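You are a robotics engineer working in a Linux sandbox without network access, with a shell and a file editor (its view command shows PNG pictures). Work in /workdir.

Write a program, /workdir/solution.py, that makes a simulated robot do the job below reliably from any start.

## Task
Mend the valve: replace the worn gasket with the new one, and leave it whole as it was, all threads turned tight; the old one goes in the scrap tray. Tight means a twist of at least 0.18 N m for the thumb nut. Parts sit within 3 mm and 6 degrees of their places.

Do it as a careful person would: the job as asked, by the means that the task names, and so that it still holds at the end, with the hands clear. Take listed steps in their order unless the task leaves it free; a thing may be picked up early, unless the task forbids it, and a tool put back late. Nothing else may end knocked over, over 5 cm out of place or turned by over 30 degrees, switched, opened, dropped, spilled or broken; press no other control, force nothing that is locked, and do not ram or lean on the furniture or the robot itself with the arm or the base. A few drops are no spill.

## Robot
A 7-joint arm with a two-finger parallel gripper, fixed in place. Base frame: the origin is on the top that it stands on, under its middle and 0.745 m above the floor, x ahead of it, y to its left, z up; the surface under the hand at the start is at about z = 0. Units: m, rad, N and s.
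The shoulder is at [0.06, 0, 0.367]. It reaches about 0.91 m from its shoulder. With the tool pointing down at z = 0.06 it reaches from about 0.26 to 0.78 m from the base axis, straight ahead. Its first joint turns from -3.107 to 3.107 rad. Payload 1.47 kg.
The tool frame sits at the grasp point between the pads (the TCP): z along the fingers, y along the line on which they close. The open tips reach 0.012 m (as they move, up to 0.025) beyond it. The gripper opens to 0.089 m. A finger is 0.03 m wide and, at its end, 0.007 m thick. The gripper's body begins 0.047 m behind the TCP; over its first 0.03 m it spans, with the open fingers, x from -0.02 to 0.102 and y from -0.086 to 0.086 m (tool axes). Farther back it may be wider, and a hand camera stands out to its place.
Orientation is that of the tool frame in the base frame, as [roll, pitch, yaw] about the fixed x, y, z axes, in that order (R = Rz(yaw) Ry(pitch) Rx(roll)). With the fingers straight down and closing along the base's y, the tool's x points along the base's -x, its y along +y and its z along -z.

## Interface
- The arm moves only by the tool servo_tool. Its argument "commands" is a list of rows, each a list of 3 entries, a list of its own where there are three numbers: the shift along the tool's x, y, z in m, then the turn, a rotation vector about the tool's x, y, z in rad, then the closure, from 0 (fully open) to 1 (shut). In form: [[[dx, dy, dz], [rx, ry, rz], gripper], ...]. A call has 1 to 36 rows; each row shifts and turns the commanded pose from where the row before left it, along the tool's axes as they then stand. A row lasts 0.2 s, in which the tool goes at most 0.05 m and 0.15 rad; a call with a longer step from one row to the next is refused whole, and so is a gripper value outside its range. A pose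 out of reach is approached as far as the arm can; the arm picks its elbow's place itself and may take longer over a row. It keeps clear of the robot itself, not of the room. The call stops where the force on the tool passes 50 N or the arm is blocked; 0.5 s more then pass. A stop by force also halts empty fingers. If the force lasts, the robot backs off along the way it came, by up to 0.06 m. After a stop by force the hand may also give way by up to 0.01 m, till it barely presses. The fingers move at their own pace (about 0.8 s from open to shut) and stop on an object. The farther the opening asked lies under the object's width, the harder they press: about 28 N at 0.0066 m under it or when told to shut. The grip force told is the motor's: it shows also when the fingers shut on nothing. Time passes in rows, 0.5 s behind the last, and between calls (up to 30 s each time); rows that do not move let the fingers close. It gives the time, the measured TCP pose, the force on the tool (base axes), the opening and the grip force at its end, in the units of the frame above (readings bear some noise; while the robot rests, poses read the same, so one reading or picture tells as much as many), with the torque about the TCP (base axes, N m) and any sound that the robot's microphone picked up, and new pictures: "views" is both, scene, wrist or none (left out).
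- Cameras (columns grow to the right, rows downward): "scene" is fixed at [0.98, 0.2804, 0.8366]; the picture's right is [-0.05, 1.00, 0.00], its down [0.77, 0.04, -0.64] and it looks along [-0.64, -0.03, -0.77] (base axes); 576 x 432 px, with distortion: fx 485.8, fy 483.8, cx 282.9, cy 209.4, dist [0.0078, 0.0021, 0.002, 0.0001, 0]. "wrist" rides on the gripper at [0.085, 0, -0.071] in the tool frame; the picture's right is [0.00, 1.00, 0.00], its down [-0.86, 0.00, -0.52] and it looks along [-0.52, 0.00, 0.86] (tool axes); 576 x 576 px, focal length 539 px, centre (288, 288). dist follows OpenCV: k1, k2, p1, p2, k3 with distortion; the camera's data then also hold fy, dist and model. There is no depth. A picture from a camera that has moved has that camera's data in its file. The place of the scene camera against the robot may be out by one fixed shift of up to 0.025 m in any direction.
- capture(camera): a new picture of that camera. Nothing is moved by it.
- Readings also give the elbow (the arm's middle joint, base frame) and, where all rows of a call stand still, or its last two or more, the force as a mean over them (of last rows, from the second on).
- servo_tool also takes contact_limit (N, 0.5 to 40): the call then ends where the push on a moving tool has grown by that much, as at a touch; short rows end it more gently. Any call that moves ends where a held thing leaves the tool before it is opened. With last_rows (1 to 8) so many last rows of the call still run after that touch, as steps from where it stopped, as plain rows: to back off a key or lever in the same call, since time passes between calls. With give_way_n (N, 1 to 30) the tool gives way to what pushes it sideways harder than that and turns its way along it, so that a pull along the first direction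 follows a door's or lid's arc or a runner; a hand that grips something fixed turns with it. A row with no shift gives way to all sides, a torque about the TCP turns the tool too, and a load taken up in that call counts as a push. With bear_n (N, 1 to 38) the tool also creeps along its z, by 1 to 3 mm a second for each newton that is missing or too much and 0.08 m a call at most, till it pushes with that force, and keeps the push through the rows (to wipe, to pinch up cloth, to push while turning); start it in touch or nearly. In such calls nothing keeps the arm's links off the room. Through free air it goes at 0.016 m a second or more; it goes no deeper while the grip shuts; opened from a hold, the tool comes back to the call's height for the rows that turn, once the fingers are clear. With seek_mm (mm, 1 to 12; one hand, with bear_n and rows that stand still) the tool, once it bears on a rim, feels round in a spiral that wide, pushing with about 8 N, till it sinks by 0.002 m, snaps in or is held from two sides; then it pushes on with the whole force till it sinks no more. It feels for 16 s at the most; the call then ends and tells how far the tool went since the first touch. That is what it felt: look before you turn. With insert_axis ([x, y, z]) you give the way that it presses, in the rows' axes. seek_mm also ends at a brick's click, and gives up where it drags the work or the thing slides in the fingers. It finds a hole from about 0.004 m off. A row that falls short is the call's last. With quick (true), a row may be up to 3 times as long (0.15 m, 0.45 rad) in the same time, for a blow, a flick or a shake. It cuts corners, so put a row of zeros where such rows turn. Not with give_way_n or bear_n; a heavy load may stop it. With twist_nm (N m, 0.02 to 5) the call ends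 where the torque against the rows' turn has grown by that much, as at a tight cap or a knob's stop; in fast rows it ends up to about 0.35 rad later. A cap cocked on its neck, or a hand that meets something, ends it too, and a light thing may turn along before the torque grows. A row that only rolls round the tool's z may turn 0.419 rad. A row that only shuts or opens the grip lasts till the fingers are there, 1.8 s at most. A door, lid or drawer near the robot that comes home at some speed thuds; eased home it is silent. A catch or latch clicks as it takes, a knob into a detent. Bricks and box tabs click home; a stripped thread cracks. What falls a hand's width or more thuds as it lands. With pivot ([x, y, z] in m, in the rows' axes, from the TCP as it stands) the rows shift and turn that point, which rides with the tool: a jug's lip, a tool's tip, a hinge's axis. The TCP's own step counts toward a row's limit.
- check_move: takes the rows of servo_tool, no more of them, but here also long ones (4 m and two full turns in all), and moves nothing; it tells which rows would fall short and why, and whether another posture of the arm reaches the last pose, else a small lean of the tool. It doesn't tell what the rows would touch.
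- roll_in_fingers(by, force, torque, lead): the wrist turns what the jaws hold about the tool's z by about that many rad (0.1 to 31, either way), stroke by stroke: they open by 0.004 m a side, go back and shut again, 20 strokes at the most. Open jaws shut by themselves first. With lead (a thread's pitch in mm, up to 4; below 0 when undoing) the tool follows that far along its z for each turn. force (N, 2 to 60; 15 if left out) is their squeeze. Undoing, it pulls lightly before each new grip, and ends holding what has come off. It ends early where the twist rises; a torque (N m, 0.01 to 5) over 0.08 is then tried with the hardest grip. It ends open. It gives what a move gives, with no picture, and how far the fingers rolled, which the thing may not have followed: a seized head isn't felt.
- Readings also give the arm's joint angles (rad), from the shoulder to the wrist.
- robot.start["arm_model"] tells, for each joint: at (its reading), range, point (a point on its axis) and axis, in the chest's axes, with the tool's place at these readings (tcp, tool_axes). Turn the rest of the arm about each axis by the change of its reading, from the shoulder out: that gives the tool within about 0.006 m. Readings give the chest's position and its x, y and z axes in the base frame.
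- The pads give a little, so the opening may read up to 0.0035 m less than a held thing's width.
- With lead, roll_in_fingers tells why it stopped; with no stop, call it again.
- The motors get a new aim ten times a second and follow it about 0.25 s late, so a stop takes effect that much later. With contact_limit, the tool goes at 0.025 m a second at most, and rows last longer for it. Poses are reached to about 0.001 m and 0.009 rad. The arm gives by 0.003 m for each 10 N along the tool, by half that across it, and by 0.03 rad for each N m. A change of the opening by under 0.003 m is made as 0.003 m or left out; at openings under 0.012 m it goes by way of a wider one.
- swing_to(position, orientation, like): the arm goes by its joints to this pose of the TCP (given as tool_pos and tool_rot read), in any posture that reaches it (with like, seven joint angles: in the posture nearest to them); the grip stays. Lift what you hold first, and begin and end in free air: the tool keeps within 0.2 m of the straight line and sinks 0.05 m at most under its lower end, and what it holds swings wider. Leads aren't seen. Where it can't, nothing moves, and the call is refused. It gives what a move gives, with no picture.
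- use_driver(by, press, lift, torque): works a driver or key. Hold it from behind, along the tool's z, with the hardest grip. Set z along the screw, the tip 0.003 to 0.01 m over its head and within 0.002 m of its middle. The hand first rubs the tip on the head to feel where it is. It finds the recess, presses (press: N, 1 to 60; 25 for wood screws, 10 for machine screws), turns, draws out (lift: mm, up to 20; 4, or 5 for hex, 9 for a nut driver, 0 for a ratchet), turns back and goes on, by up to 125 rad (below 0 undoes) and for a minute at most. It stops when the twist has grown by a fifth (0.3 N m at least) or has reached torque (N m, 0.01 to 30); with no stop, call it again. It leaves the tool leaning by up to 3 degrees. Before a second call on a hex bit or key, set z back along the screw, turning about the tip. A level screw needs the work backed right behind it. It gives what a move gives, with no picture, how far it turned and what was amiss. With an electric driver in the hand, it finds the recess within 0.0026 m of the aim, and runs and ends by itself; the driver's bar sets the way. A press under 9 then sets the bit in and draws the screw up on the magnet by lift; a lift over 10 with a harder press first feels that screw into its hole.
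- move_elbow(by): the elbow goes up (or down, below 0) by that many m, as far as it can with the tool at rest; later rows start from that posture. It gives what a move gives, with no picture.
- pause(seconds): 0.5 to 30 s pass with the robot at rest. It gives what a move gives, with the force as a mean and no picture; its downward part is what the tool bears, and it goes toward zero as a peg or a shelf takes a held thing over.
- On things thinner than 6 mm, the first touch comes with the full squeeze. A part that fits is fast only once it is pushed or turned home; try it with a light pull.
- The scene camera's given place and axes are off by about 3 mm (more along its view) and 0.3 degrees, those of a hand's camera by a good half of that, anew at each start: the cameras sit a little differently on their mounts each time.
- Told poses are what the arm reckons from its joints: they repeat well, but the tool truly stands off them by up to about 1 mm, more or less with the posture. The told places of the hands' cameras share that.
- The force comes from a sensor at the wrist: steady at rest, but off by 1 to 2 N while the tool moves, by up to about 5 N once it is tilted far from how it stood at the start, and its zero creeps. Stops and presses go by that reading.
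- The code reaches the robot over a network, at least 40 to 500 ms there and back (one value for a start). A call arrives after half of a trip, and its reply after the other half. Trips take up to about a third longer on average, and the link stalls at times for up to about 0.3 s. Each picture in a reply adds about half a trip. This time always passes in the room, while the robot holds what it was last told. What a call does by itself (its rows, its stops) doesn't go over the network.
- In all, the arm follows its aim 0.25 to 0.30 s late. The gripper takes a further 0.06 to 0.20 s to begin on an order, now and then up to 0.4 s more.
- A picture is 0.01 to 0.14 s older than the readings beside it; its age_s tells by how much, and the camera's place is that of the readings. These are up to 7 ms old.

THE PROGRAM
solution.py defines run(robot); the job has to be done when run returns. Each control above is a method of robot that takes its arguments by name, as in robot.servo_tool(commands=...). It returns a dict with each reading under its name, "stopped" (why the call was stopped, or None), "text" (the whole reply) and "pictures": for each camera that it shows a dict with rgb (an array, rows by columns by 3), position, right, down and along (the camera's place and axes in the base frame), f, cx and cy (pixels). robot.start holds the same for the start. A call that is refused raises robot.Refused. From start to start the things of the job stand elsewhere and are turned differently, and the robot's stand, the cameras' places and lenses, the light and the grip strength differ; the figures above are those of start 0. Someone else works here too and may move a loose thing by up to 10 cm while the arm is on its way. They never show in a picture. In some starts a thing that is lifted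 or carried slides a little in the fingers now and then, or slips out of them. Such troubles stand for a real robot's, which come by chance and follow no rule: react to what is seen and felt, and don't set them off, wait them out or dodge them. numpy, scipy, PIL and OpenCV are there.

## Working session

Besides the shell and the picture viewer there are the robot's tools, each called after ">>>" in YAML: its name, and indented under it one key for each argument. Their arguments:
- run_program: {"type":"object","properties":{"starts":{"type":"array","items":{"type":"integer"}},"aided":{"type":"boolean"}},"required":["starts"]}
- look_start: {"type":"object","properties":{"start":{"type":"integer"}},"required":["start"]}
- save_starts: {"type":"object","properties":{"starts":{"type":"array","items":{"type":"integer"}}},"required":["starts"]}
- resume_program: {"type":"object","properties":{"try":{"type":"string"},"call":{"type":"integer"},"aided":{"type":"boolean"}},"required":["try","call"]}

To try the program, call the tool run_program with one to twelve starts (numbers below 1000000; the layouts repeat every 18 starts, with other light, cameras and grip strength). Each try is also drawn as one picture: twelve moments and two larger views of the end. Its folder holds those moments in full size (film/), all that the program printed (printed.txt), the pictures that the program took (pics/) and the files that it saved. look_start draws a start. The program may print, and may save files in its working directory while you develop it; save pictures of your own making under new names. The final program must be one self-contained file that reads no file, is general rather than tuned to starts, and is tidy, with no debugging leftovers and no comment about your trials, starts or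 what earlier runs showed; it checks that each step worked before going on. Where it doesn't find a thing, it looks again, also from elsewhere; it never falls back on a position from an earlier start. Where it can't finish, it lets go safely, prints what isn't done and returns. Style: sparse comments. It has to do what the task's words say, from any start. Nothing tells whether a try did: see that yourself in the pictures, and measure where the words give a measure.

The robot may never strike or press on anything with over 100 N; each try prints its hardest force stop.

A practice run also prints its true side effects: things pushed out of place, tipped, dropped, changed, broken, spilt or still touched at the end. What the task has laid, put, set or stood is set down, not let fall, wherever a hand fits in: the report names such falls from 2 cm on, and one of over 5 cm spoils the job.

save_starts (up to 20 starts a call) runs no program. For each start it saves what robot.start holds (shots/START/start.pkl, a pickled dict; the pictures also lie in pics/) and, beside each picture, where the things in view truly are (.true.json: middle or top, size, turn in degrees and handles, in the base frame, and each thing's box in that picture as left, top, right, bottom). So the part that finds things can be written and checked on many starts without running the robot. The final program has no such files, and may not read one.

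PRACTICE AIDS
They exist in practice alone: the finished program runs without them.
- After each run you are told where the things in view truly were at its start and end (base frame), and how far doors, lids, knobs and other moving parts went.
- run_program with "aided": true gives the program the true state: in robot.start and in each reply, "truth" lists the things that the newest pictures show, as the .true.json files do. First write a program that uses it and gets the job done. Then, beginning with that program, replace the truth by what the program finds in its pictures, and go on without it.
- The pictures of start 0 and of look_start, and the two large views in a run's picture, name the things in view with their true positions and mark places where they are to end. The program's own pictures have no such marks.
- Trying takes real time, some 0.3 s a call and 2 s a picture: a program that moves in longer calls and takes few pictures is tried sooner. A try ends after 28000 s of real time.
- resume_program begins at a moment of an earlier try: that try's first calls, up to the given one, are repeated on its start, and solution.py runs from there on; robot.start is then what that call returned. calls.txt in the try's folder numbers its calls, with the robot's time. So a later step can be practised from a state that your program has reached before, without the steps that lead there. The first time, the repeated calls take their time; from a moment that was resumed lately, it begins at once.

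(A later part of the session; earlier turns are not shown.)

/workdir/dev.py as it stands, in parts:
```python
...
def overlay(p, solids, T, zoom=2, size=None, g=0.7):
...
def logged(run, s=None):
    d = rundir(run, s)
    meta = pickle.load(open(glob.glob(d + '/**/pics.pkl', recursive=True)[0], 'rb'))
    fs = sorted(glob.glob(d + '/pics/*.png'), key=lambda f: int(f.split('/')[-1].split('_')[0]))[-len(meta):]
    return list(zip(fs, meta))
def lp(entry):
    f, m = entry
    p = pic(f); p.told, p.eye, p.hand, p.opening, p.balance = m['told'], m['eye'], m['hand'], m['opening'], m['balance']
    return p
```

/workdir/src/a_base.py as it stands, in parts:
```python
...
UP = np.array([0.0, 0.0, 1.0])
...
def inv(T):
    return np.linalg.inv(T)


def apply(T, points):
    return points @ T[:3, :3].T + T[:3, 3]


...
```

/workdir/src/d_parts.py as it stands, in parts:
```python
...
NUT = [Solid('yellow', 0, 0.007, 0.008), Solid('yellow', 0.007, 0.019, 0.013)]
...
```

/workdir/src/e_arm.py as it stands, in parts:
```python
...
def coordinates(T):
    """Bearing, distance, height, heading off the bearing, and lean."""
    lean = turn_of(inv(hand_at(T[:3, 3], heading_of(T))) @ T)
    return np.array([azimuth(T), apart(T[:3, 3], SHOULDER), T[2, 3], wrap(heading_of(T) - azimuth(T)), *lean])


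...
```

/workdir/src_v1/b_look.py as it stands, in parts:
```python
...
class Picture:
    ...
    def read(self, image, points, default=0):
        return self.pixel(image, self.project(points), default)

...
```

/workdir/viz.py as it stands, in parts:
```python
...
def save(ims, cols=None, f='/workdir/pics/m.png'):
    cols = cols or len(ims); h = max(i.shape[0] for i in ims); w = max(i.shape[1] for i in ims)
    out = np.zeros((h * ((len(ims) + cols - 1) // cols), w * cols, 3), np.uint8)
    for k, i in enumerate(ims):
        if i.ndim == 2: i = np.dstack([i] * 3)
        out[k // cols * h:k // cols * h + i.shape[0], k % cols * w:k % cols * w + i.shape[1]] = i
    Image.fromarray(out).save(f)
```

```bash
cd /workdir && ls runs/036_start40 runs/036_start40/* | head -20; L=$(find runs/036_start40 -name log.txt); grep -n -B14 -A40 -m1 NOTTAKEN $L | cut -c1-230
```

```text
runs/036_start40/calls.txt
runs/036_start40/film.png
runs/036_start40/log.txt
runs/036_start40/pics.pkl
runs/036_start40/printed.txt
runs/036_start40/solution.py

runs/036_start40:
calls.txt
film
film.png
log.txt
pics
pics.pkl
printed.txt
solution.py

runs/036_start40/film:
00_0s.png
01_34s.png
130-283  587.0   put [257.0, 308.6, 80.4] [-0.1, -0.1, 44.9] home [256.7, 308.6, 80.0] [-0.1, -0.2, 45.2] q [-0.483, 0.627, 1.389, 2.546, -1.007, 0.757, 0.675]
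131-286  589.6   see lid #62 [0.77] shift 0.5 [257.2, 308.1, 80.3] [-0.1, -0.1, 45.1] | true [0.248, 0.318, 0.1] yaw 45.0 tilt 0 err [-0.8, 0.0, 0.3] dyaw 0.1
132-286  589.6 CARRY thumb nut
133-286  589.6   reach thumb nut [ 0.89  0.59  0.03 -1.07  0.   -0.   -0.  ] awk 0.11
134-288  595.0     at [ 0.89  0.59  0.09 -1.07 -0.  ] over 0.17 [ 0.24  0.94  0.8   1.68 -0.82  0.9   1.54]
135-289  595.0   see thumb nut #63 [0.91] shift 0.8 [427.4, 456.7, 0.2] [-0.2, 0.2, -99.9] | true [0.428, 0.457, 0.01] yaw 122.0 tilt 0 err [-0.6, -0.4, -0.3] dyaw 0.0
136-291  596.5   see thumb nut #64 [0.93] shift 0.3 [427.3, 457.0, 0.3] [-0.2, 0.2, -99.9] | true [0.428, 0.457, 0.01] yaw 122.0 tilt 0 err [-0.6, -0.1, -0.2] dyaw 0.0
137-294  599.9   hand thumb nut #65 [0.83, 0.88] chg [-0.8, -0.7, -0.6] [-1.6, -0.1, -0.0] w 0.026 27.8 | true [0.428, 0.457, 0.01] yaw 121.0 tilt 0 err [-0.8, 0.8, -0.6] dyaw 0.0
138-298  610.0     at [1.19 0.39 0.14 1.16 0.03] over 0.15 [-0.3   0.87  1.45  2.46 -1.14  0.96 -0.37]
139-299  610.0   hand thumb nut #66 [0.54, 0.54] chg [-0.8, 1.5, 0.3] [-0.1, 0.0, -0.0] w 0.026 28.4 | true [0.201, 0.362, 0.117] yaw -94.0 tilt 2 err [0.0, 0.1, -0.5] dyaw 0.0
140-301  613.3     servo_tool {'contact_limit': 4} z 0.129 F [0.6, -0.3, -0.9] T -0.01 w 0.026 [] stopped in row 8: touch; cp now lies on the row's line, as far along as the tool got
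141-302  614.8     servo_tool {'contact_limit': 8} z 0.1289 F [0.6, -0.5, -0.6] T 0.0 w 0.026 [] stopped in row 4: touch; cp now lies on the row's line, as far along as the tool got
142-304  615.9   hand thumb nut #67 [0.58, 0.56] chg [0.4, 0.2, 0.3] [-0.0, -0.0, -0.0] w 0.026 27.7 | true [0.203, 0.362, 0.116] yaw -94.0 tilt 2 err [-0.3, 0.4, 0.8] dyaw 0.0
143-306  619.3     servo_tool {'contact_limit': 4} z 0.1276 F [3.2, 0.0, -1.5] T 0.0 w 0.026 [] stopped in row 8: touch; cp now lies on the row's line, as far along as the tool got
144:309  630.1   thread NOTTAKEN
145-311  631.3   hand thumb nut #68 [0.47, 0.7] chg [1.4, -2.0, -3.8] [5.2, -1.0, 0.0] w 0.026 27.9 | true [0.202, 0.361, 0.116] yaw 94.0 tilt 14 err [-3.2, 1.1, -3.0] dyaw 0.0
146-313  640.8     servo_tool {'contact_limit': 4} z 0.1302 F [0.9, -0.1, -0.6] T 0.0 w 0.026 [] stopped in row 10: touch; cp now lies on the row's line, as far along as the tool got
147-316  651.5   thread NOTTAKEN
148-318  652.7   hand thumb nut #69 [0.72, 0.71] chg [-0.0, -0.2, -0.3] [0.1, -0.0, -0.0] w 0.0256 28.1 | true [0.207, 0.36, 0.12] yaw 95.0 tilt 8 err [-3.7, 1.4, -3.3] dyaw 0.0
149-320  662.1     servo_tool {'contact_limit': 4} z 0.1303 F [0.8, -0.2, -0.4] T 0.0 w 0.0256 [] stopped in row 10: touch; cp now lies on the row's line, as far along as the tool got
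150-323  672.9   thread NOTTAKEN
151-325  674.1   hand thumb nut #70 [0.73, 0.72] chg [0.4, 0.0, 0.1] [-0.1, -0.0, -0.0] w 0.0256 27.8 | true [0.205, 0.361, 0.12] yaw 95.0 tilt 7 err [-4.2, 1.0, -3.4] dyaw 0.0
152-327  683.3     servo_tool {'contact_limit': 4} z 0.1302 F [0.6, 0.2, -0.5] T -0.01 w 0.0256 [] stopped in row 10: touch; cp now lies on the row's line, as far along as the tool got
153-330  694.1   thread NOTTAKEN
154-332  695.3   hand thumb nut #71 [0.76, 0.73] chg [-0.9, 0.8, 0.5] [0.1, 0.1, 0.0] w 0.0244 27.7 | true [0.206, 0.358, 0.12] yaw 84.0 tilt 6 err [-3.0, 1.8, -2.7] dyaw 0.0
155-334  704.7     servo_tool {'contact_limit': 4} z 0.1299 F [0.4, -0.3, -0.4] T 0.0 w 0.0244 [] stopped in row 10: touch; cp now lies on the row's line, as far along as the tool got
156-337  715.2   thread NOTTAKEN
157-339  716.4   hand thumb nut #72 [0.79, 0.86] chg [0.1, 1.2, 1.3] [1.0, 0.3, 0.0] w 0.0244 27.7 | true [0.206, 0.36, 0.12] yaw 91.0 tilt 5 err [-1.7, 0.8, -1.5] dyaw 0.0
158-341  725.1     servo_tool {'contact_limit': 4} z 0.1297 F [0.9, -0.1, -0.5] T 0.0 w 0.0244 [] stopped in row 9: touch; cp now lies on the row's line, as far along as the tool got
159-344  735.7   thread NOTTAKEN
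160-346  736.9   hand thumb nut #73 [0.9, 0.9] chg [-0.4, -0.2, 0.0] [-0.0, 0.0, -0.0] w 0.0244 27.5 | true [0.203, 0.36, 0.118] yaw 91.0 tilt 3 err [-2.3, 1.2, -0.7] dyaw 0.0
161-348  745.6     servo_tool {'contact_limit': 4} z 0.1295 F [0.4, -0.1, -0.3] T 0.01 w 0.0244 [] stopped in row 9: touch; cp now lies on the row's line, as far along as the tool got
162-351  756.2   thread NOTTAKEN
163-353  757.4   hand thumb nut #74 [0.82, 0.83] chg [-0.0, 0.3, 0.5] [0.1, 0.0, -0.0] w 0.0244 28.3 | true [0.206, 0.359, 0.119] yaw 90.0 tilt 3 err [-2.3, 0.8, -1.1] dyaw 0.0
164-355  766.0     servo_tool {'contact_limit': 4} z 0.1294 F [0.5, 0.2, -0.6] T 0.01 w 0.0244 [] stopped in row 9: touch; cp now lies on the row's line, as far along as the tool got
165-358  776.6   thread NOTTAKEN
166-360  777.8   hand thumb nut #75 [0.86, 0.86] chg [0.5, -0.2, -0.1] [-0.1, -0.0, 0.0] w 0.0244 28.5 | true [0.204, 0.362, 0.118] yaw 90.0 tilt 3 err [-2.2, 0.7, -1.4] dyaw 0.0
167-362  786.6     servo_tool {'contact_limit': 4} z 0.1296 F [0.8, 0.0, -0.2] T 0.01 w 0.0244 [] stopped in row 9: touch; cp now lies on the row's line, as far along as the tool got
168-365  797.1   thread NOTTAKEN
169-366  798.3 RAISE BLOCKED the thumb nut would not go into its place
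170-369  804.9     at [ 0.89  0.59  0.05 -1.07 -0.08] over 0.15 [ 0.15  1.15  0.91  1.61 -0.98  0.94  1.57]
171-370  804.9   hand thumb nut #76 [0.96, 0.95] chg [-0.0, 0.3, -0.1] [-0.1, 0.0, -0.0] w 0.024 28.1 | true [0.429, 0.458, 0.022] yaw 104.0 tilt 3 err [-2.3, -0.1, -0.5] dyaw 0.0
172-372  808.5     servo_tool {'contact_limit': 4} z 0.0349 F [0.4, -0.7, -0.3] T 0.01 w 0.024 [] stopped in row 9: touch; cp now lies on the row's line, as far along as the tool got
173-372  808.5   put [426.6, 457.7, -0.2] [-0.3, 0.1, -99.8] home [202.9, 361.6, 86.8] [-0.2, -0.1, 45.0] q [0.164, 1.168, 0.89, 1.599, -0.988, 0.922, 1.573]
174-374  811.2 FIND thumb nut
175-376  819.0 UNTWIST [-0.405, 0.712, 1.649, 1.848, -0.967, 1.038, 0.597] [ 0.9   0.59  0.4  -0.   -0.    0.44 -0.  ]
176-379  825.2 SWING [0.447, -0.288, 0.557, 2.482, 0.312, 0.483, -0.23]
177-382  830.0     at [0.9  0.59 0.4  0.   0.44] over 0.40 [ 0.33  0.08  0.58  1.93 -0.08  0.71  0.06]
178-383  830.0   EXAMINE thumb nut [428.1, 457.3, 2.0] [-1.2, -0.1, -99.8] lean 1 | true [0.429, 0.457, 0.01] yaw 104.0 tilt 0 err [-0.7, 0.3, 1.5] dyaw 0.0
179-385  834.9     at [ 0.95  0.62  0.19 -0.06  0.44] over 0.40 [ 0.6   0.48  0.34  2.02 -0.57  0.26  0.5 ]
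180-387  836.7     at [ 0.93  0.51  0.19 -0.04  0.44] over 0.19 [ 0.49  0.2   0.37  2.43 -0.56  0.09  0.49]
181-389  838.6     at [0.79 0.58 0.19 0.1  0.44] over 0.19 [ 0.29  0.4   0.46  2.17 -0.45  0.18  0.21]
182-390  838.6     make_out 3 q 0.98 ('[428.1, 457.6, 0.0] [0.7, -0.3, 58.7]', 'lean 1', 'bottom -0.1') # [78, 79, 80]
183-390  838.6   examined True
184-390  838.6   found #77 [1.0] [428.2, 457.5, 0.0] [0.0, -0.0, -99.8] lean 0 | true [0.429, 0.457, 0.01] yaw 104.0 tilt 0 err [-0.8, 0.5, -0.5] dyaw 0.0
```

```bash
cd /workdir && for s in 40 41 42 43 44 45; do echo == $s; grep -E "CARRY|nut|contact_limit|thread|tighten|put " runs/036_start$s/log.txt | awk '/CARRY thumb/{n++; on=1} /CARRY (lid|handle|rotor|worn|new)/{on=0} on' | grep -E "hand thumb|contact_limit': [48]|reach|thread" | sed 's/stopped in.*//; s/thumb nut//; s/servo_tool//; s/| true.*tilt/tilt/; s/dyaw.*//' | cut -c1-150 | head -$([ $s = 40 ] && echo 24 || echo 60); done | head -150
```

```text
== 40
 41   82.0   reach  [ 1.19  0.39  0.12  1.17  0.    0.   -0.  ] awk 0.12
 50   94.3   hand  #17 [0.67, 0.66] chg [0.1, 0.6, -0.2] [-0.2, -0.0, 0.0] w 0.026 27.4 tilt 0 err [-1.2, 0.6, 1.3] 
 74  176.8   hand  #18 [0.66, 0.65] chg [-1.4, -0.1, -1.8] [0.2, 0.3, 0.0] w 0.024 27.6 tilt 0 err [-1.1, 0.3, 0.1] 
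 76  180.4      {'contact_limit': 4} z 0.0368 F [-0.4, 0.3, -0.1] T 0.01 w 0.024 [] 
 79  183.2   reach  [ 0.92  0.29  0.12  0.39  0.    0.   -0.  ] awk 0.50
 88  195.0   hand  #22 [0.52, 0.53] chg [-0.0, 0.3, 0.1] [-0.1, 0.1, 0.0] w 0.0252 28.0 tilt 0 err [-0.5, 0.4, -0.4] 
113  280.1   hand  #23 [0.98, 0.98] chg [0.3, 0.1, -1.3] [0.1, 0.1, -0.0] w 0.0244 28.3 tilt 1 err [-0.7, -0.3, 0.2] 
115  283.6      {'contact_limit': 4} z 0.036 F [-0.8, -0.1, -0.7] T 0.0 w 0.0244 [] 
118  286.3   reach  [ 0.88  0.42  0.12 -0.62  0.   -0.    0.  ] awk 0.06
127  296.9   hand  #27 [0.86, 0.83] chg [-0.8, 1.2, 0.2] [0.1, 0.1, -0.0] w 0.0252 27.9 tilt 0 err [-0.8, 0.6, 0.3] 
151  371.8   hand  #28 [0.71, 0.71] chg [0.4, -1.0, 1.8] [-0.5, -0.5, -0.0] w 0.024 27.7 tilt 0 err [-1.6, -0.2, -0.1] 
153  375.5      {'contact_limit': 4} z 0.0322 F [-0.2, -0.3, 0.0] T 0.01 w 0.024 [] 
286  589.6   reach  [ 0.89  0.59  0.03 -1.07  0.   -0.   -0.  ] awk 0.11
294  599.9   hand  #65 [0.83, 0.88] chg [-0.8, -0.7, -0.6] [-1.6, -0.1, -0.0] w 0.026 27.8 tilt 0 err [-0.8, 0.8, -0.6] 
299  610.0   hand  #66 [0.54, 0.54] chg [-0.8, 1.5, 0.3] [-0.1, 0.0, -0.0] w 0.026 28.4 tilt 2 err [0.0, 0.1, -0.5] 
301  613.3      {'contact_limit': 4} z 0.129 F [0.6, -0.3, -0.9] T -0.01 w 0.026 [] 
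302  614.8      {'contact_limit': 8} z 0.1289 F [0.6, -0.5, -0.6] T 0.0 w 0.026 [] 
304  615.9   hand  #67 [0.58, 0.56] chg [0.4, 0.2, 0.3] [-0.0, -0.0, -0.0] w 0.026 27.7 tilt 2 err [-0.3, 0.4, 0.8] 
306  619.3      {'contact_limit': 4} z 0.1276 F [3.2, 0.0, -1.5] T 0.0 w 0.026 [] 
309  630.1   thread NOTTAKEN
311  631.3   hand  #68 [0.47, 0.7] chg [1.4, -2.0, -3.8] [5.2, -1.0, 0.0] w 0.026 27.9 tilt 14 err [-3.2, 1.1, -3.0] 
313  640.8      {'contact_limit': 4} z 0.1302 F [0.9, -0.1, -0.6] T 0.0 w 0.026 [] 
316  651.5   thread NOTTAKEN
318  652.7   hand  #69 [0.72, 0.71] chg [-0.0, -0.2, -0.3] [0.1, -0.0, -0.0] w 0.0256 28.1 tilt 8 err [-3.7, 1.4, -3.3] 
== 41
 42   96.6   reach  [-0.52  0.27  0.12  1.31 -0.   -0.    0.  ] awk 0.86
 50  108.3   hand  #17 [0.57, 0.58] chg [0.1, 0.1, -0.0] [-0.0, -0.0, 0.0] w 0.0259 28.5 tilt 0 err [0.5, 1.3, 0.8] 
 74  194.4   hand  #18 [0.75, 0.8] chg [-0.6, -0.5, -2.4] [-0.9, -0.8, 0.0] w 0.0243 27.2 tilt 0 err [0.4, 1.1, -0.4] 
 76  198.5      {'contact_limit': 4} z 0.0362 F [-0.1, -0.3, 0.0] T 0.0 w 0.0243 [] 
 79  201.2   reach  [-1.01  0.2   0.12  0.75  0.   -0.    0.  ] awk 1.62
 93  229.4   hand  #22 [0.55, 0.55] chg [0.3, 0.3, -0.2] [0.0, -0.0, 0.0] w 0.0248 27.8 tilt 0 err [0.2, 1.0, -0.5] 
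124  330.2   hand  #23 [0.67, 0.66] chg [-0.7, -0.1, -1.3] [0.1, 0.1, 0.0] w 0.0257 28.0 tilt 0 err [0.6, 0.7, 0.2] 
126  333.9      {'contact_limit': 4} z 0.0356 F [0.2, 0.0, 0.3] T 0.01 w 0.0257 [] 
129  336.7   reach  [-0.92  0.33  0.12 -0.39  0.    0.    0.  ] awk 0.18
142  359.8   hand  #27 [0.85, 0.82] chg [0.4, 0.5, -0.2] [0.0, -0.1, -0.0] w 0.0251 28.0 tilt 0 err [0.4, 0.9, -0.3] 
166  443.9   hand  #28 [0.45, 0.47] chg [-1.3, 0.2, -1.4] [0.1, 0.1, 0.0] w 0.0259 28.3 tilt 0 err [0.3, 0.9, 0.3] 
168  447.9      {'contact_limit': 4} z 0.0365 F [0.1, 0.0, -0.3] T 0.02 w 0.0259 [] 
286  655.3   reach  [-0.91  0.68  0.03 -1.01  0.    0.    0.  ] awk 0.96
294  668.4   hand  #64 [0.86, 0.89] chg [-0.3, 0.2, -0.3] [-0.1, 0.0, 0.0] w 0.0257 28.0 tilt 0 err [0.6, 0.5, -0.7] 
299  679.4   hand  #65 [0.66, 0.67] chg [-0.1, 1.9, 0.2] [-0.2, -0.0, 0.0] w 0.0257 27.5 tilt 0 err [0.5, 1.1, -0.3] 
301  683.4      {'contact_limit': 4} z 0.1255 F [-0.3, 0.1, 0.1] T 0.02 w 0.0257 [] 
304  694.4      {'contact_limit': 4} z 0.1247 F [-2.6, -3.5, -0.8] T 0.04 w 0.0243 [] 
305  695.5   thread taken
326  770.0   reach  [-0.6   0.49  0.03 -1.68  0.   -0.   -0.  ] awk 0.17
334  782.8   hand  #68 [0.95, 0.95] chg [-0.5, -0.0, -0.0] [0.0, -0.1, 0.0] w 0.0257 28.5 tilt 0 err [1.2, 1.1, -0.5] 
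339  794.4   hand  #69 [0.53, 0.52] chg [0.1, 1.9, -0.1] [0.0, 0.1, 0.0] w 0.0257 27.6 tilt 0 err [-0.0, 1.3, -0.5] 
341  798.2      {'contact_limit': 4} z 0.1256 F [0.8, 0.3, -0.3] T 0.04 w 0.0243 [] 
344  809.6      {'contact_limit': 4} z 0.1243 F [-0.8, -2.2, -1.4] T 0.05 w 0.0251 [] 
345  810.7   thread taken
369  888.9   reach  [-0.45  0.63  0.03  0.1   0.    0.    0.  ] awk 0.38
383  921.4   hand  #72 [0.43, 0.43] chg [-0.5, -0.3, -0.0] [0.0, 0.0, 0.0] w 0.0257 28.2 tilt 0 err [1.0, 0.3, -0.4] 
388  931.0   hand  #73 [0.73, 0.76] chg [0.3, -0.4, 0.0] [-0.0, -0.0, 0.0] w 0.0257 27.6 tilt 0 err [1.1, 0.9, 0.5] 
390  934.7      {'contact_limit': 4} z 0.1265 F [0.2, -0.1, 0.1] T 0.05 w 0.0257 [] 
393  948.0      {'contact_limit': 4} z 0.1251 F [0.1, -0.5, -0.2] T 0.0 w 0.0257 [] 
394  949.0   thread taken
== 42
 41  101.8   reach  [ 1.07  0.37  0.12  1.29 -0.    0.   -0.  ] awk 0.13
 49  115.7   hand  #17 [0.66, 0.66] chg [-0.4, 0.1, -0.5] [-0.0, 0.0, -0.0] w 0.0259 28.3 tilt 0 err [-0.2, -0.3, 1.1] 
 73  208.7   hand  #18 [0.8, 0.79] chg [1.2, 0.5, -1.7] [0.1, -0.0, -0.0] w 0.0248 27.5 tilt 0 err [1.1, -1.0, -0.1] 
 75  213.7      {'contact_limit': 4} z 0.0362 F [0.5, -0.2, 0.6] T -0.01 w 0.0248 [] 
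 78  217.3   reach  [ 0.75  0.29  0.12  0.57  0.   -0.    0.  ] awk 0.54
 87  233.3   hand  #22 [0.53, 0.54] chg [0.5, -0.4, -0.0] [-0.1, 0.2, 0.0] w 0.0252 27.9 tilt 0 err [0.2, -0.6, -0.3] 
111  325.2   hand  #23 [0.81, 0.79] chg [1.1, -0.0, -1.0] [-0.1, -0.1, -0.0] w 0.0255 28.0 tilt 0 err [0.3, -0.6, 0.3] 
113  330.1      {'contact_limit': 4} z 0.0361 F [0.3, 0.1, 0.6] T -0.01 w 0.0255 [] 
116  333.6   reach  [ 0.76  0.42  0.12 -0.49  0.    0.    0.  ] awk 0.05
124  346.3   hand  #27 [0.94, 0.97] chg [-0.1, -0.9, -0.7] [0.1, 0.3, 0.0] w 0.0248 27.6 tilt 0 err [1.1, -1.0, 0.3] 
148  432.9   hand  #28 [0.7, 0.7] chg [1.3, -0.9, -1.2] [-0.1, -0.1, -0.0] w 0.0244 28.6 tilt 0 err [0.7, -0.9, 0.3] 
150  438.0      {'contact_limit': 4} z 0.0364 F [0.0, -0.3, 1.1] T -0.01 w 0.0244 [] 
273  689.5   reach  [ 0.95  0.59  0.03 -1.13 -0.    0.   -0.  ] awk 0.11
282  704.9   hand  #64 [0.84, 0.84] chg [0.8, -1.4, 0.5] [-0.4, -0.0, 0.0] w 0.0248 27.6 tilt 0 err [0.5, -0.8, -0.2] 
287  717.2   hand  #65 [0.7, 0.69] chg [-1.1, -0.9, -0.2] [-0.1, 0.1, 0.0] w 0.0248 27.6 tilt 1 err [0.3, -1.0, 0.3] 
289  722.2      {'contact_limit': 4} z 0.1263 F [0.5, -1.2, 0.6] T -0.02 w 0.0244 [] 
292  733.8      {'contact_limit': 4} z 0.1255 F [2.2, 0.6, -0.7] T -0.02 w 0.0241 [] 
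293  735.1   thread taken
318  821.3   reach  [ 0.51  0.45  0.03  0.1   0.   -0.   -0.  ] awk 0.01
327  837.0   hand  #68 [0.74, 0.73] chg [0.7, 0.7, -0.2] [-0.1, -0.2, 0.0] w 0.0248 27.7 tilt 0 err [0.1, -0.6, -0.5] 
337  857.5   hand  #69 [0.66, 0.67] chg [0.3, -0.7, -0.3] [-0.2, -0.1, -0.0] w 0.0248 28.0 tilt 1 err [0.1, -1.0, -0.3] 
339  862.3      {'contact_limit': 4} z 0.1265 F [0.3, -0.1, 0.4] T 0.0 w 0.0244 [] 
342  875.0      {'contact_limit': 4} z 0.1256 F [1.0, 0.5, 1.2] T -0.04 w 0.0241 [] 
343  876.3   thread taken
366  957.4   reach  [0.61 0.68 0.03 0.08 0.   0.   0.  ] awk 0.85
375  973.9   hand  #72 [0.78, 0.76] chg [0.5, -0.0, -0.3] [-0.1, -0.1, -0.0] w 0.0252 28.5 tilt 0 err [0.0, -0.7, -0.2] 
380  983.9   hand  #73 [0.92, 0.92] chg [-0.1, 0.8, 0.5] [-0.4, -0.3, -0.0] w 0.0252 28.3 tilt 0 err [0.0, -1.5, 0.3] 
382  988.7      {'contact_limit': 4} z 0.1264 F [0.3, -0.6, 0.6] T -0.09 w 0.0248 [] 
385 1003.0      {'contact_limit': 4} z 0.1262 F [-1.9, 1.4, 0.5] T 0.01 w 0.0255 [] 
386 1004.4   thread taken
== 43
 40   83.6   reach  [ 1.25  0.34  0.12  1.11  0.   -0.    0.  ] awk 0.11
 48   95.2   hand  #17 [0.7, 0.7] chg [-0.5, -0.1, -0.2] [-0.0, 0.0, 0.0] w 0.0259 27.7 tilt 0 err [0.4, -0.4, 1.2] 
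 72  175.8   hand  #18 [0.56, 0.59] chg [0.9, 0.4, -0.9] [0.1, 0.0, -0.0] w 0.0256 27.8 tilt 0 err [0.7, -0.4, 1.4] 
 74  179.7      {'contact_limit': 4} z 0.0365 F [-0.1, -0.2, 0.5] T -0.01 w 0.0256 [] 
 77  182.5   reach  [0.94 0.24 0.12 0.11 0.   0.   0.  ] awk 1.43
 86  196.0   hand  #22 [0.73, 0.74] chg [0.3, -1.1, 0.0] [-0.1, 0.2, 0.0] w 0.0248 27.6 tilt 0 err [0.8, -0.5, -0.4] 
110  279.5   hand  #23 [0.8, 0.77] chg [0.6, 0.5, -1.3] [0.0, -0.1, -0.0] w 0.0252 28.1 tilt 1 err [1.5, -0.4, 0.8] 
112  283.3      {'contact_limit': 4} z 0.0363 F [-0.6, -0.1, 0.0] T -0.01 w 0.0252 [] 
115  285.9   reach  [ 0.89  0.38  0.12 -0.62 -0.   -0.    0.  ] awk 0.06
123  295.8   hand  #27 [0.91, 0.98] chg [-1.0, -0.1, -0.4] [0.4, 1.4, -0.0] w 0.0248 27.8 tilt 0 err [0.6, -0.7, -0.5] 
147  376.4   hand  #28 [0.97, 0.96] chg [0.3, 0.7, -0.9] [-0.2, -0.3, -0.0] w 0.0248 27.6 tilt 1 err [0.8, -0.7, 0.2] 
149  379.9      {'contact_limit': 4} z 0.0357 F [-0.1, -0.4, 0.1] T -0.01 w 0.0248 [] 
288  632.3   reach  [ 1.23  0.66  0.03 -1.05  0.   -0.   -0.  ] awk 0.76
297  645.5   hand  #73 [0.93, 0.9] chg [0.6, -0.1, -0.5] [-0.4, -0.0, 0.0] w 0.0252 27.7 tilt 0 err [1.1, -0.6, -0.3] 
307  668.1   hand  #74 [0.66, 0.68] chg [-0.3, -1.3, 0.4] [-0.2, 0.0, -0.0] w 0.0241 28.2 tilt 0 err [0.6, -0.9, 0.6] 
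309  671.9      {'contact_limit': 4} z 0.1257 F [-0.2, -0.4, 0.3] T -0.02 w 0.0241 [] 
312  682.8      {'contact_limit': 4} z 0.1251 F [-0.9, -0.7, -0.4] T -0.03 w 0.0259 [] 
313  683.8   thread taken
334  755.6   reach  [ 0.65  0.52  0.03 -0.04  0.   -0.   -0.  ] awk 0.00
342  766.8   hand  #77 [0.76, 0.77] chg [0.3, 0.2, 0.2] [-0.2, -0.3, 0.0] w 0.0252 28.0 tilt 0 err [0.4, -0.4, -0.5] 
347  775.6   hand  #78 [0.68, 0.7] chg [0.3, -0.2, 0.0] [-0.2, -0.2, 0.0] w 0.0252 27.7 tilt 1 err [0.9, -0.9, 0.4] 
349  779.2      {'contact_limit': 4} z 0.1261 F [-0.5, -0.1, -0.6] T -0.03 w 0.0245 [] 
352  791.5      {'contact_limit': 4} z 0.1256 F [-5.4, 1.9, 0.3] T -0.03 w 0.0245 [] 
353  792.5   thread taken
374  866.0   reach  [ 0.53  0.32  0.03 -0.62  0.    0.    0.  ] awk 0.58
382  876.9   hand  #81 [0.95, 0.95] chg [0.4, 1.1, 0.0] [-0.2, -0.3, 0.0] w 0.0241 27.6 tilt 0 err [0.7, -0.7, -0.6] 
387  883.6   hand  #82 [0.93, 0.92] chg [0.3, 0.2, 0.6] [-0.2, -0.2, 0.0] w 0.0241 28.0 tilt 1 err [0.9, -0.9, 0.6] 
389  887.3      {'contact_limit': 4} z 0.1257 F [-0.8, -0.2, 0.5] T -0.03 w 0.0241 [] 
392  900.8      {'contact_limit': 4} z 0.1252 F [-1.5, -0.1, 0.1] T -0.04 w 0.0256 [] 
393  901.8   thread taken
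== 44
 42   99.7   reach  [ 0.59  0.29  0.12  0.98  0.   -0.    0.  ] awk 0.62
 50  109.5   hand  #17 [0.6, 0.61] chg [-0.9, -0.2, -0.1] [0.0, 0.0, -0.0] w 0.026 28.4 tilt 0 err [-1.0, -0.4, 1.2] 
 74  193.6   hand  #18 [0.69, 0.69] chg [1.7, -0.1, -1.7] [0.1, 0.3, -0.0] w 0.0255 28.0 tilt 1 err [-1.3, -0.9, 0.9] 
 76  197.6      {'contact_limit': 4} z 0.0363 F [-0.2, 0.1, 0.5] T -0.03 w 0.0255 [] 
 79  200.6   reach  [ 0.26  0.18  0.12  0.26  0.   -0.    0.  ] awk 1.63
 88  215.9   hand  #22 [0.65, 0.65] chg [0.2, -0.2, 0.1] [-0.0, 0.0, -0.0] w 0.0252 27.8 tilt 0 err [-1.2, -0.5, -0.4] 
119  318.7   hand  #23 [0.76, 0.78] chg [1.8, -0.3, -1.5] [0.2, 0.2, -0.0] w 0.026 27.5 tilt 0 err [-1.0, -0.3, 0.3] 
121  322.4      {'contact_limit': 4} z 0.0363 F [0.0, 0.4, 0.5] T -0.02 w 0.026 [] 
124  325.3   reach  [ 0.15  0.31  0.12 -0.68  0.    0.   -0.  ] awk 0.39
132  336.0   hand  #27 [0.83, 0.87] chg [-0.5, -1.0, -0.3] [-0.0, 0.1, 0.0] w 0.0247 28.5 tilt 0 err [-1.3, -0.8, -0.2] 
156  416.8   hand  #28 [0.76, 0.73] chg [1.8, -1.3, -1.1] [0.1, 0.1, -0.0] w 0.0244 27.8 tilt 1 err [-0.8, -0.8, 0.5] 
158  420.9      {'contact_limit': 4} z 0.0359 F [0.0, 0.2, 0.5] T -0.02 w 0.0244 [] 
286  653.3   reach  [-0.01  0.64  0.03 -1.21 -0.   -0.    0.  ] awk 0.58
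298  681.0   hand  #64 [0.81, 0.83] chg [0.5, -0.5, -0.5] [-0.0, -0.0, 0.0] w 0.0255 27.9 tilt 0 err [-1.4, -0.8, -0.6] 
303  692.1   hand  #65 [0.58, 0.56] chg [-2.3, -0.2, 0.5] [-0.1, 0.1, -0.0] w 0.0255 28.1 tilt 1 err [-0.3, -0.3, 0.6] 
305  696.2      {'contact_limit': 4} z 0.127 F [-0.3, 0.0, 0.2] T -0.04 w 0.0252 [] 
308  707.5      {'contact_limit': 4} z 0.1261 F [3.2, -0.6, -1.3] T -0.03 w 0.0255 [] 
309  708.5   thread taken
331  782.0   reach  [ 0.67  0.39  0.03 -0.84  0.    0.01  0.  ] awk 0.08
339  793.9   hand  #68 [0.83, 0.83] chg [0.4, 0.6, -0.1] [-0.0, -0.0, -0.0] w 0.026 27.6 tilt 0 err [-1.8, -0.7, -0.4] 
344  803.8   hand  #69 [0.7, 0.69] chg [-0.7, -0.5, 0.4] [-0.1, -0.2, 0.0] w 0.026 28.1 tilt 1 err [-0.7, -1.0, 0.2] 
346  807.9      {'contact_limit': 4} z 0.1266 F [-0.3, -0.2, 0.3] T -0.02 w 0.026 [] 
349  819.5      {'contact_limit': 4} z 0.1262 F [1.2, 0.3, 0.0] T 0.0 w 0.0239 [] 
350  820.6   thread taken
376  901.8   reach  [-0.08  0.67  0.03  0.   -0.   -0.    0.  ] awk 0.78
390  935.8   hand  #72 [0.82, 0.91] chg [0.8, 0.1, -0.7] [-0.5, -1.0, 0.0] w 0.0247 27.7 tilt 0 err [-1.6, -0.9, -1.1] 
395  945.2   hand  #73 [0.82, 0.82] chg [-0.1, 0.3, 0.8] [-0.1, -0.1, -0.0] w 0.0247 28.3 tilt 2 err [-1.6, -0.2, -0.4] 
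397  949.0      {'contact_limit': 4} z 0.1262 F [0.5, 1.8, -3.7] T -0.05 w 0.0244 [] 
400  962.7      {'contact_limit': 4} z 0.1263 F [0.0, 3.1, 0.0] T -0.01 w 0.0239 [] 
401  963.8   thread taken
== 45
```

```bash
cd /workdir && cat > t7.py <<'EOF'
exec(open('/workdir/dev.py').read())
run = int(sys.argv[1])
for s in sys.argv[2:]:
    print('==', s)
    L = logged(run, int(s))
    for i, (f, m) in enumerate(L):
        ms = [x for x in m.get('matches', []) if x[0] == 'thumb nut']
        if len(ms) == 2 and m['opening'] < 0.03:
            h = m['hand']
            out = []
            for name, a, (q, T), v in ms:
                H = inv(h) @ T
                out.append('q %.2f %s tilt %s' % (q, np.round(apply(H, 0.013 * UP) * 1000, 1), np.round(np.degrees(H[:2, 2]), 1)))
            print(i, 'z %.3f' % h[2, 3], 'w', m['opening'], 'off %.2f' % coordinates(h)[3], *out)
EOF
python3 t7.py 36 40 41 44
```

```text
== 40
17 z 0.121 w 0.026 off 1.17 q 0.67 [ 0.5 -0.4 21.3] tilt [ 0.3 -0.1] q 0.66 [ 0.3 -0.4 21.6] tilt [ 1.3 -0.3]
18 z 0.047 w 0.024 off 0.07 q 0.66 [ 1.1 -0.7 23.3] tilt [-0.1  0.1] q 0.65 [ 0.7 -0.8 23.9] tilt [ 0.5 -0.1]
22 z 0.120 w 0.0252 off 0.39 q 0.52 [ 0.3 -0.6 20.7] tilt [0.2 0.2] q 0.53 [ 0.2 -0.6 20.9] tilt [1.  0.3]
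23 z 0.047 w 0.0244 off -1.30 q 0.98 [-0.2  0.3 22.6] tilt [-0.2  0.2] q 0.98 [-0.4  0.3 23. ] tilt [0.5 0. ]
27 z 0.120 w 0.0252 off -0.61 q 0.86 [-0.9 -0.3 20.7] tilt [0.4 0.1] q 0.83 [-1.1 -0.4 20.9] tilt [0.8 0.4]
28 z 0.047 w 0.024 off 0.09 q 0.71 [-1.1 -0.6 19.5] tilt [0.5 0. ] q 0.71 [-1.1 -0.6 19.6] tilt [ 1.6 -0.2]
65 z 0.034 w 0.026 off -1.07 q 0.83 [-0.  -0.  20.5] tilt [ 0.3 -0.1] q 0.88 [-0.4 -0.1 21. ] tilt [ 1.7 -0.2]
66 z 0.141 w 0.026 off 1.16 q 0.54 [ 1.1 -0.8 20.7] tilt [ 1.8 -0.2] q 0.54 [ 1.4 -0.9 20.4] tilt [ 1.5 -0.3]
67 z 0.141 w 0.026 off 1.16 q 0.58 [ 1.4 -0.5 20.4] tilt [ 1.8 -0.2] q 0.56 [ 1.7 -0.4 20. ] tilt [ 1.1 -0.6]
68 z 0.141 w 0.026 off -1.77 q 0.47 [ 0.1  1.  20.4] tilt [ 1.9 -0.3] q 0.70 [-1.9  0.7 24.2] tilt [-3.4 -1.3]
69 z 0.144 w 0.0256 off -1.74 q 0.72 [-2.1  0.7 24.5] tilt [-3.5 -1.3] q 0.71 [-2.1  0.7 24.4] tilt [-4.6 -1.3]
70 z 0.144 w 0.0256 off -1.74 q 0.73 [-2.1  1.  24.4] tilt [-3.4 -1.3] q 0.72 [-1.5  0.8 23.7] tilt [-5.3 -1.8]
71 z 0.144 w 0.0244 off -1.74 q 0.76 [-1.3  0.2 23.9] tilt [-3.5 -1.3] q 0.73 [-0.6  0.2 23. ] tilt [-4.9 -1.3]
72 z 0.144 w 0.0244 off -1.60 q 0.79 [-0.8  0.2 23. ] tilt [-3.5 -1.2] q 0.86 [-0.4  0.3 22.5] tilt [-4.5 -1. ]
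73 z 0.143 w 0.0244 off -1.61 q 0.90 [-0.6 -0.1 22.5] tilt [-4.5 -0.9] q 0.90 [-0.6 -0.1 22.6] tilt [-4.5 -0.6]
74 z 0.143 w 0.0244 off -1.61 q 0.82 [-0.3 -0.1 22. ] tilt [-4.6 -0.9] q 0.83 [-0.3 -0.1 21.9] tilt [-4.9 -0.9]
75 z 0.142 w 0.0244 off -1.61 q 0.86 [-0.6  0.3 22.1] tilt [-4.5 -0.9] q 0.86 [-0.7  0.4 22.3] tilt [-4.2 -1. ]
76 z 0.047 w 0.024 off -1.07 q 0.96 [-0.2  0.3 22.2] tilt [-4.4 -0.9] q 0.95 [-0.4  0.3 22.4] tilt [-3.7 -0.9]
83 z 0.034 w 0.024 off -1.07 q 0.97 [ 0.7  0.1 21.3] tilt [0.3 0. ] q 0.97 [ 0.2  0.  21.9] tilt [2.1 0.2]
84 z 0.141 w 0.024 off -1.98 q 0.91 [ 0.4  0.7 21.2] tilt [ 0.5 -0. ] q 0.91 [ 0.2  0.6 21.3] tilt [ 1.4 -0.2]
87 z 0.034 w 0.0256 off -1.10 q 0.92 [ 0.7  0.4 20.7] tilt [ 0.2 -0. ] q 0.96 [ 0.3  0.4 21.2] tilt [ 1.4 -0.1]
88 z 0.140 w 0.0256 off 0.39 q 0.59 [ 1.  -0.7 20.9] tilt [0.3 0. ] q 0.58 [ 0.5 -0.8 21.5] tilt [2.1 0.1]
91 z 0.034 w 0.0256 off -0.22 q 0.83 [-0.3 -0.3 21.1] tilt [ 0.5 -0. ] q 0.80 [-0.6 -0.4 21.4] tilt [2.1 0.2]
92 z 0.141 w 0.0256 off -0.61 q 0.84 [ 0.3 -0.4 20.7] tilt [ 0.7 -0. ] q 0.84 [ 0.2 -0.4 20.8] tilt [ 1.3 -0.2]
== 41
17 z 0.121 w 0.0259 off 1.31 q 0.57 [ 0.1 -0.2 21.3] tilt [0.  0.1] q 0.58 [-0.1 -0.2 21.6] tilt [ 0.7 -0.1]
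18 z 0.047 w 0.0243 off -0.01 q 0.75 [ 1.  -0.8 23.2] tilt [-0.2 -0. ] q 0.80 [ 0.6 -0.8 23.7] tilt [1.1 0.3]
22 z 0.120 w 0.0248 off 0.75 q 0.55 [ 0.9 -0.7 21.4] tilt [-0.2  0.2] q 0.55 [ 0.9 -0.7 21.4] tilt [-0.2  0.2]
23 z 0.046 w 0.0257 off -0.12 q 0.67 [ 0.5 -0.8 22.7] tilt [-0.  -0.1] q 0.66 [-0.  -0.8 23.5] tilt [1.6 0.1]
27 z 0.121 w 0.0251 off -0.39 q 0.85 [ 0.2 -0.9 21.4] tilt [-0.2  0.2] q 0.82 [ 0.2 -0.9 21.5] tilt [-0.   0.4]
28 z 0.048 w 0.0259 off 0.18 q 0.45 [ 0.9 -0.9 22.9] tilt [-0.1  0. ] q 0.47 [ 0.2 -0.9 23.8] tilt [0.6 0.2]
64 z 0.034 w 0.0257 off -1.01 q 0.86 [ 0.2 -0.1 20.9] tilt [ 0.2 -0.1] q 0.89 [-0.3 -0.1 21.5] tilt [1.8 0.3]
65 z 0.141 w 0.0257 off 1.31 q 0.66 [ 2.1 -0.2 20.6] tilt [ 0.4 -0.1] q 0.67 [ 2.2 -0.2 20.6] tilt [ 0.8 -0.3]
68 z 0.033 w 0.0257 off -1.68 q 0.95 [-0.2  0.2 20.1] tilt [ 0.  -0.3] q 0.95 [-0.2  0.2 20.1] tilt [-0.1 -0.6]
69 z 0.139 w 0.0257 off 0.75 q 0.53 [ 0.8 -1.3 20.3] tilt [ 0.1 -0.3] q 0.52 [ 0.7 -1.4 20.3] tilt [ 0.6 -0. ]
72 z 0.034 w 0.0257 off 0.10 q 0.43 [ 0.6 -1.  21.2] tilt [-0.1 -0.1] q 0.43 [ 0.5 -1.  21.3] tilt [-0.1  0.1]
73 z 0.140 w 0.0257 off -0.38 q 0.73 [ 0.  -0.9 21.2] tilt [-0.1 -0.1] q 0.76 [-0.3 -0.9 21.6] tilt [ 0.7 -0.2]
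== 44
17 z 0.120 w 0.026 off 0.98 q 0.60 [-0.3 -1.1 20.6] tilt [ 0.1 -0.1] q 0.61 [-0.5 -1.2 20.8] tilt [ 0.4 -0. ]
18 z 0.046 w 0.0255 off 0.11 q 0.69 [-1.7  0.4 23. ] tilt [-0.1 -0.1] q 0.69 [-2.3  0.4 23.8] tilt [ 0.7 -0.1]
22 z 0.120 w 0.0252 off 0.26 q 0.65 [ 0.6  0.  21.2] tilt [0.2 0. ] q 0.65 [ 0.6  0.  21.2] tilt [ 0.2 -0.1]
23 z 0.047 w 0.026 off -0.89 q 0.76 [-1.7  0.8 23. ] tilt [-0.3 -0. ] q 0.78 [-2.2  0.8 23.7] tilt [0.5 0.1]
27 z 0.120 w 0.0247 off -0.67 q 0.83 [-0.2  1.2 20.8] tilt [ 0.2 -0.1] q 0.87 [-0.4  1.2 21. ] tilt [ 0.8 -0.2]
28 z 0.048 w 0.0244 off 0.09 q 0.76 [-2.3  0.2 22.6] tilt [-0.1 -0. ] q 0.73 [-2.8  0.2 23.2] tilt [ 1.  -0.1]
64 z 0.035 w 0.0255 off -1.21 q 0.81 [-0.6  1.2 21.7] tilt [-0.  -0.2] q 0.83 [-1.   1.3 22.3] tilt [ 1.7 -0. ]
65 z 0.142 w 0.0255 off 0.97 q 0.58 [-0.8 -1.  21.3] tilt [ 0.1 -0.1] q 0.56 [-0.7 -1.1 21.2] tilt [0.1 0.1]
68 z 0.034 w 0.026 off -0.84 q 0.83 [-0.1  0.7 21.3] tilt [0.2 0.1] q 0.83 [-0.2  0.7 21.4] tilt [0.8 0.3]
69 z 0.141 w 0.026 off 0.25 q 0.70 [ 0.3 -0.1 21. ] tilt [0.4 0.2] q 0.69 [ 0.1 -0.1 21.2] tilt [1.4 0.3]
72 z 0.034 w 0.0247 off 0.00 q 0.82 [ 0.2  0.8 21.2] tilt [0.1 0. ] q 0.91 [-0.1  0.8 21.6] tilt [ 1.1 -0.3]
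73 z 0.141 w 0.0247 off -0.67 q 0.82 [ 0.2  1.  20.8] tilt [ 1.3 -0.3] q 0.82 [ 0.3  0.9 20.7] tilt [ 1.4 -0.4]
```

```bash
cd /workdir && cat > t8.py <<'EOF'
exec(open('/workdir/dev.py').read())
ims = []
for a in sys.argv[1:]:
    run, s, idx = a.split(':')
    L = logged(int(run), int(s))
    for i in map(int, idx.split(',')):
        p = lp(L[i]); name, _, (q, T), v = L[i][1]['matches'][0]
        im = overlay(p, NUT, T, zoom=3, size=440)
        cv2.putText(im, f'{s}:{i} q{q:.2f}', (5, 20), 0, 0.7, (255, 255, 255), 2)
        ims.append(np.ascontiguousarray(im))
save(ims, 3)
EOF
python3 t8.py 36:44:64,65,68 36:41:64,65,69 36:40:65,66,67
```

```text
(no output)
```

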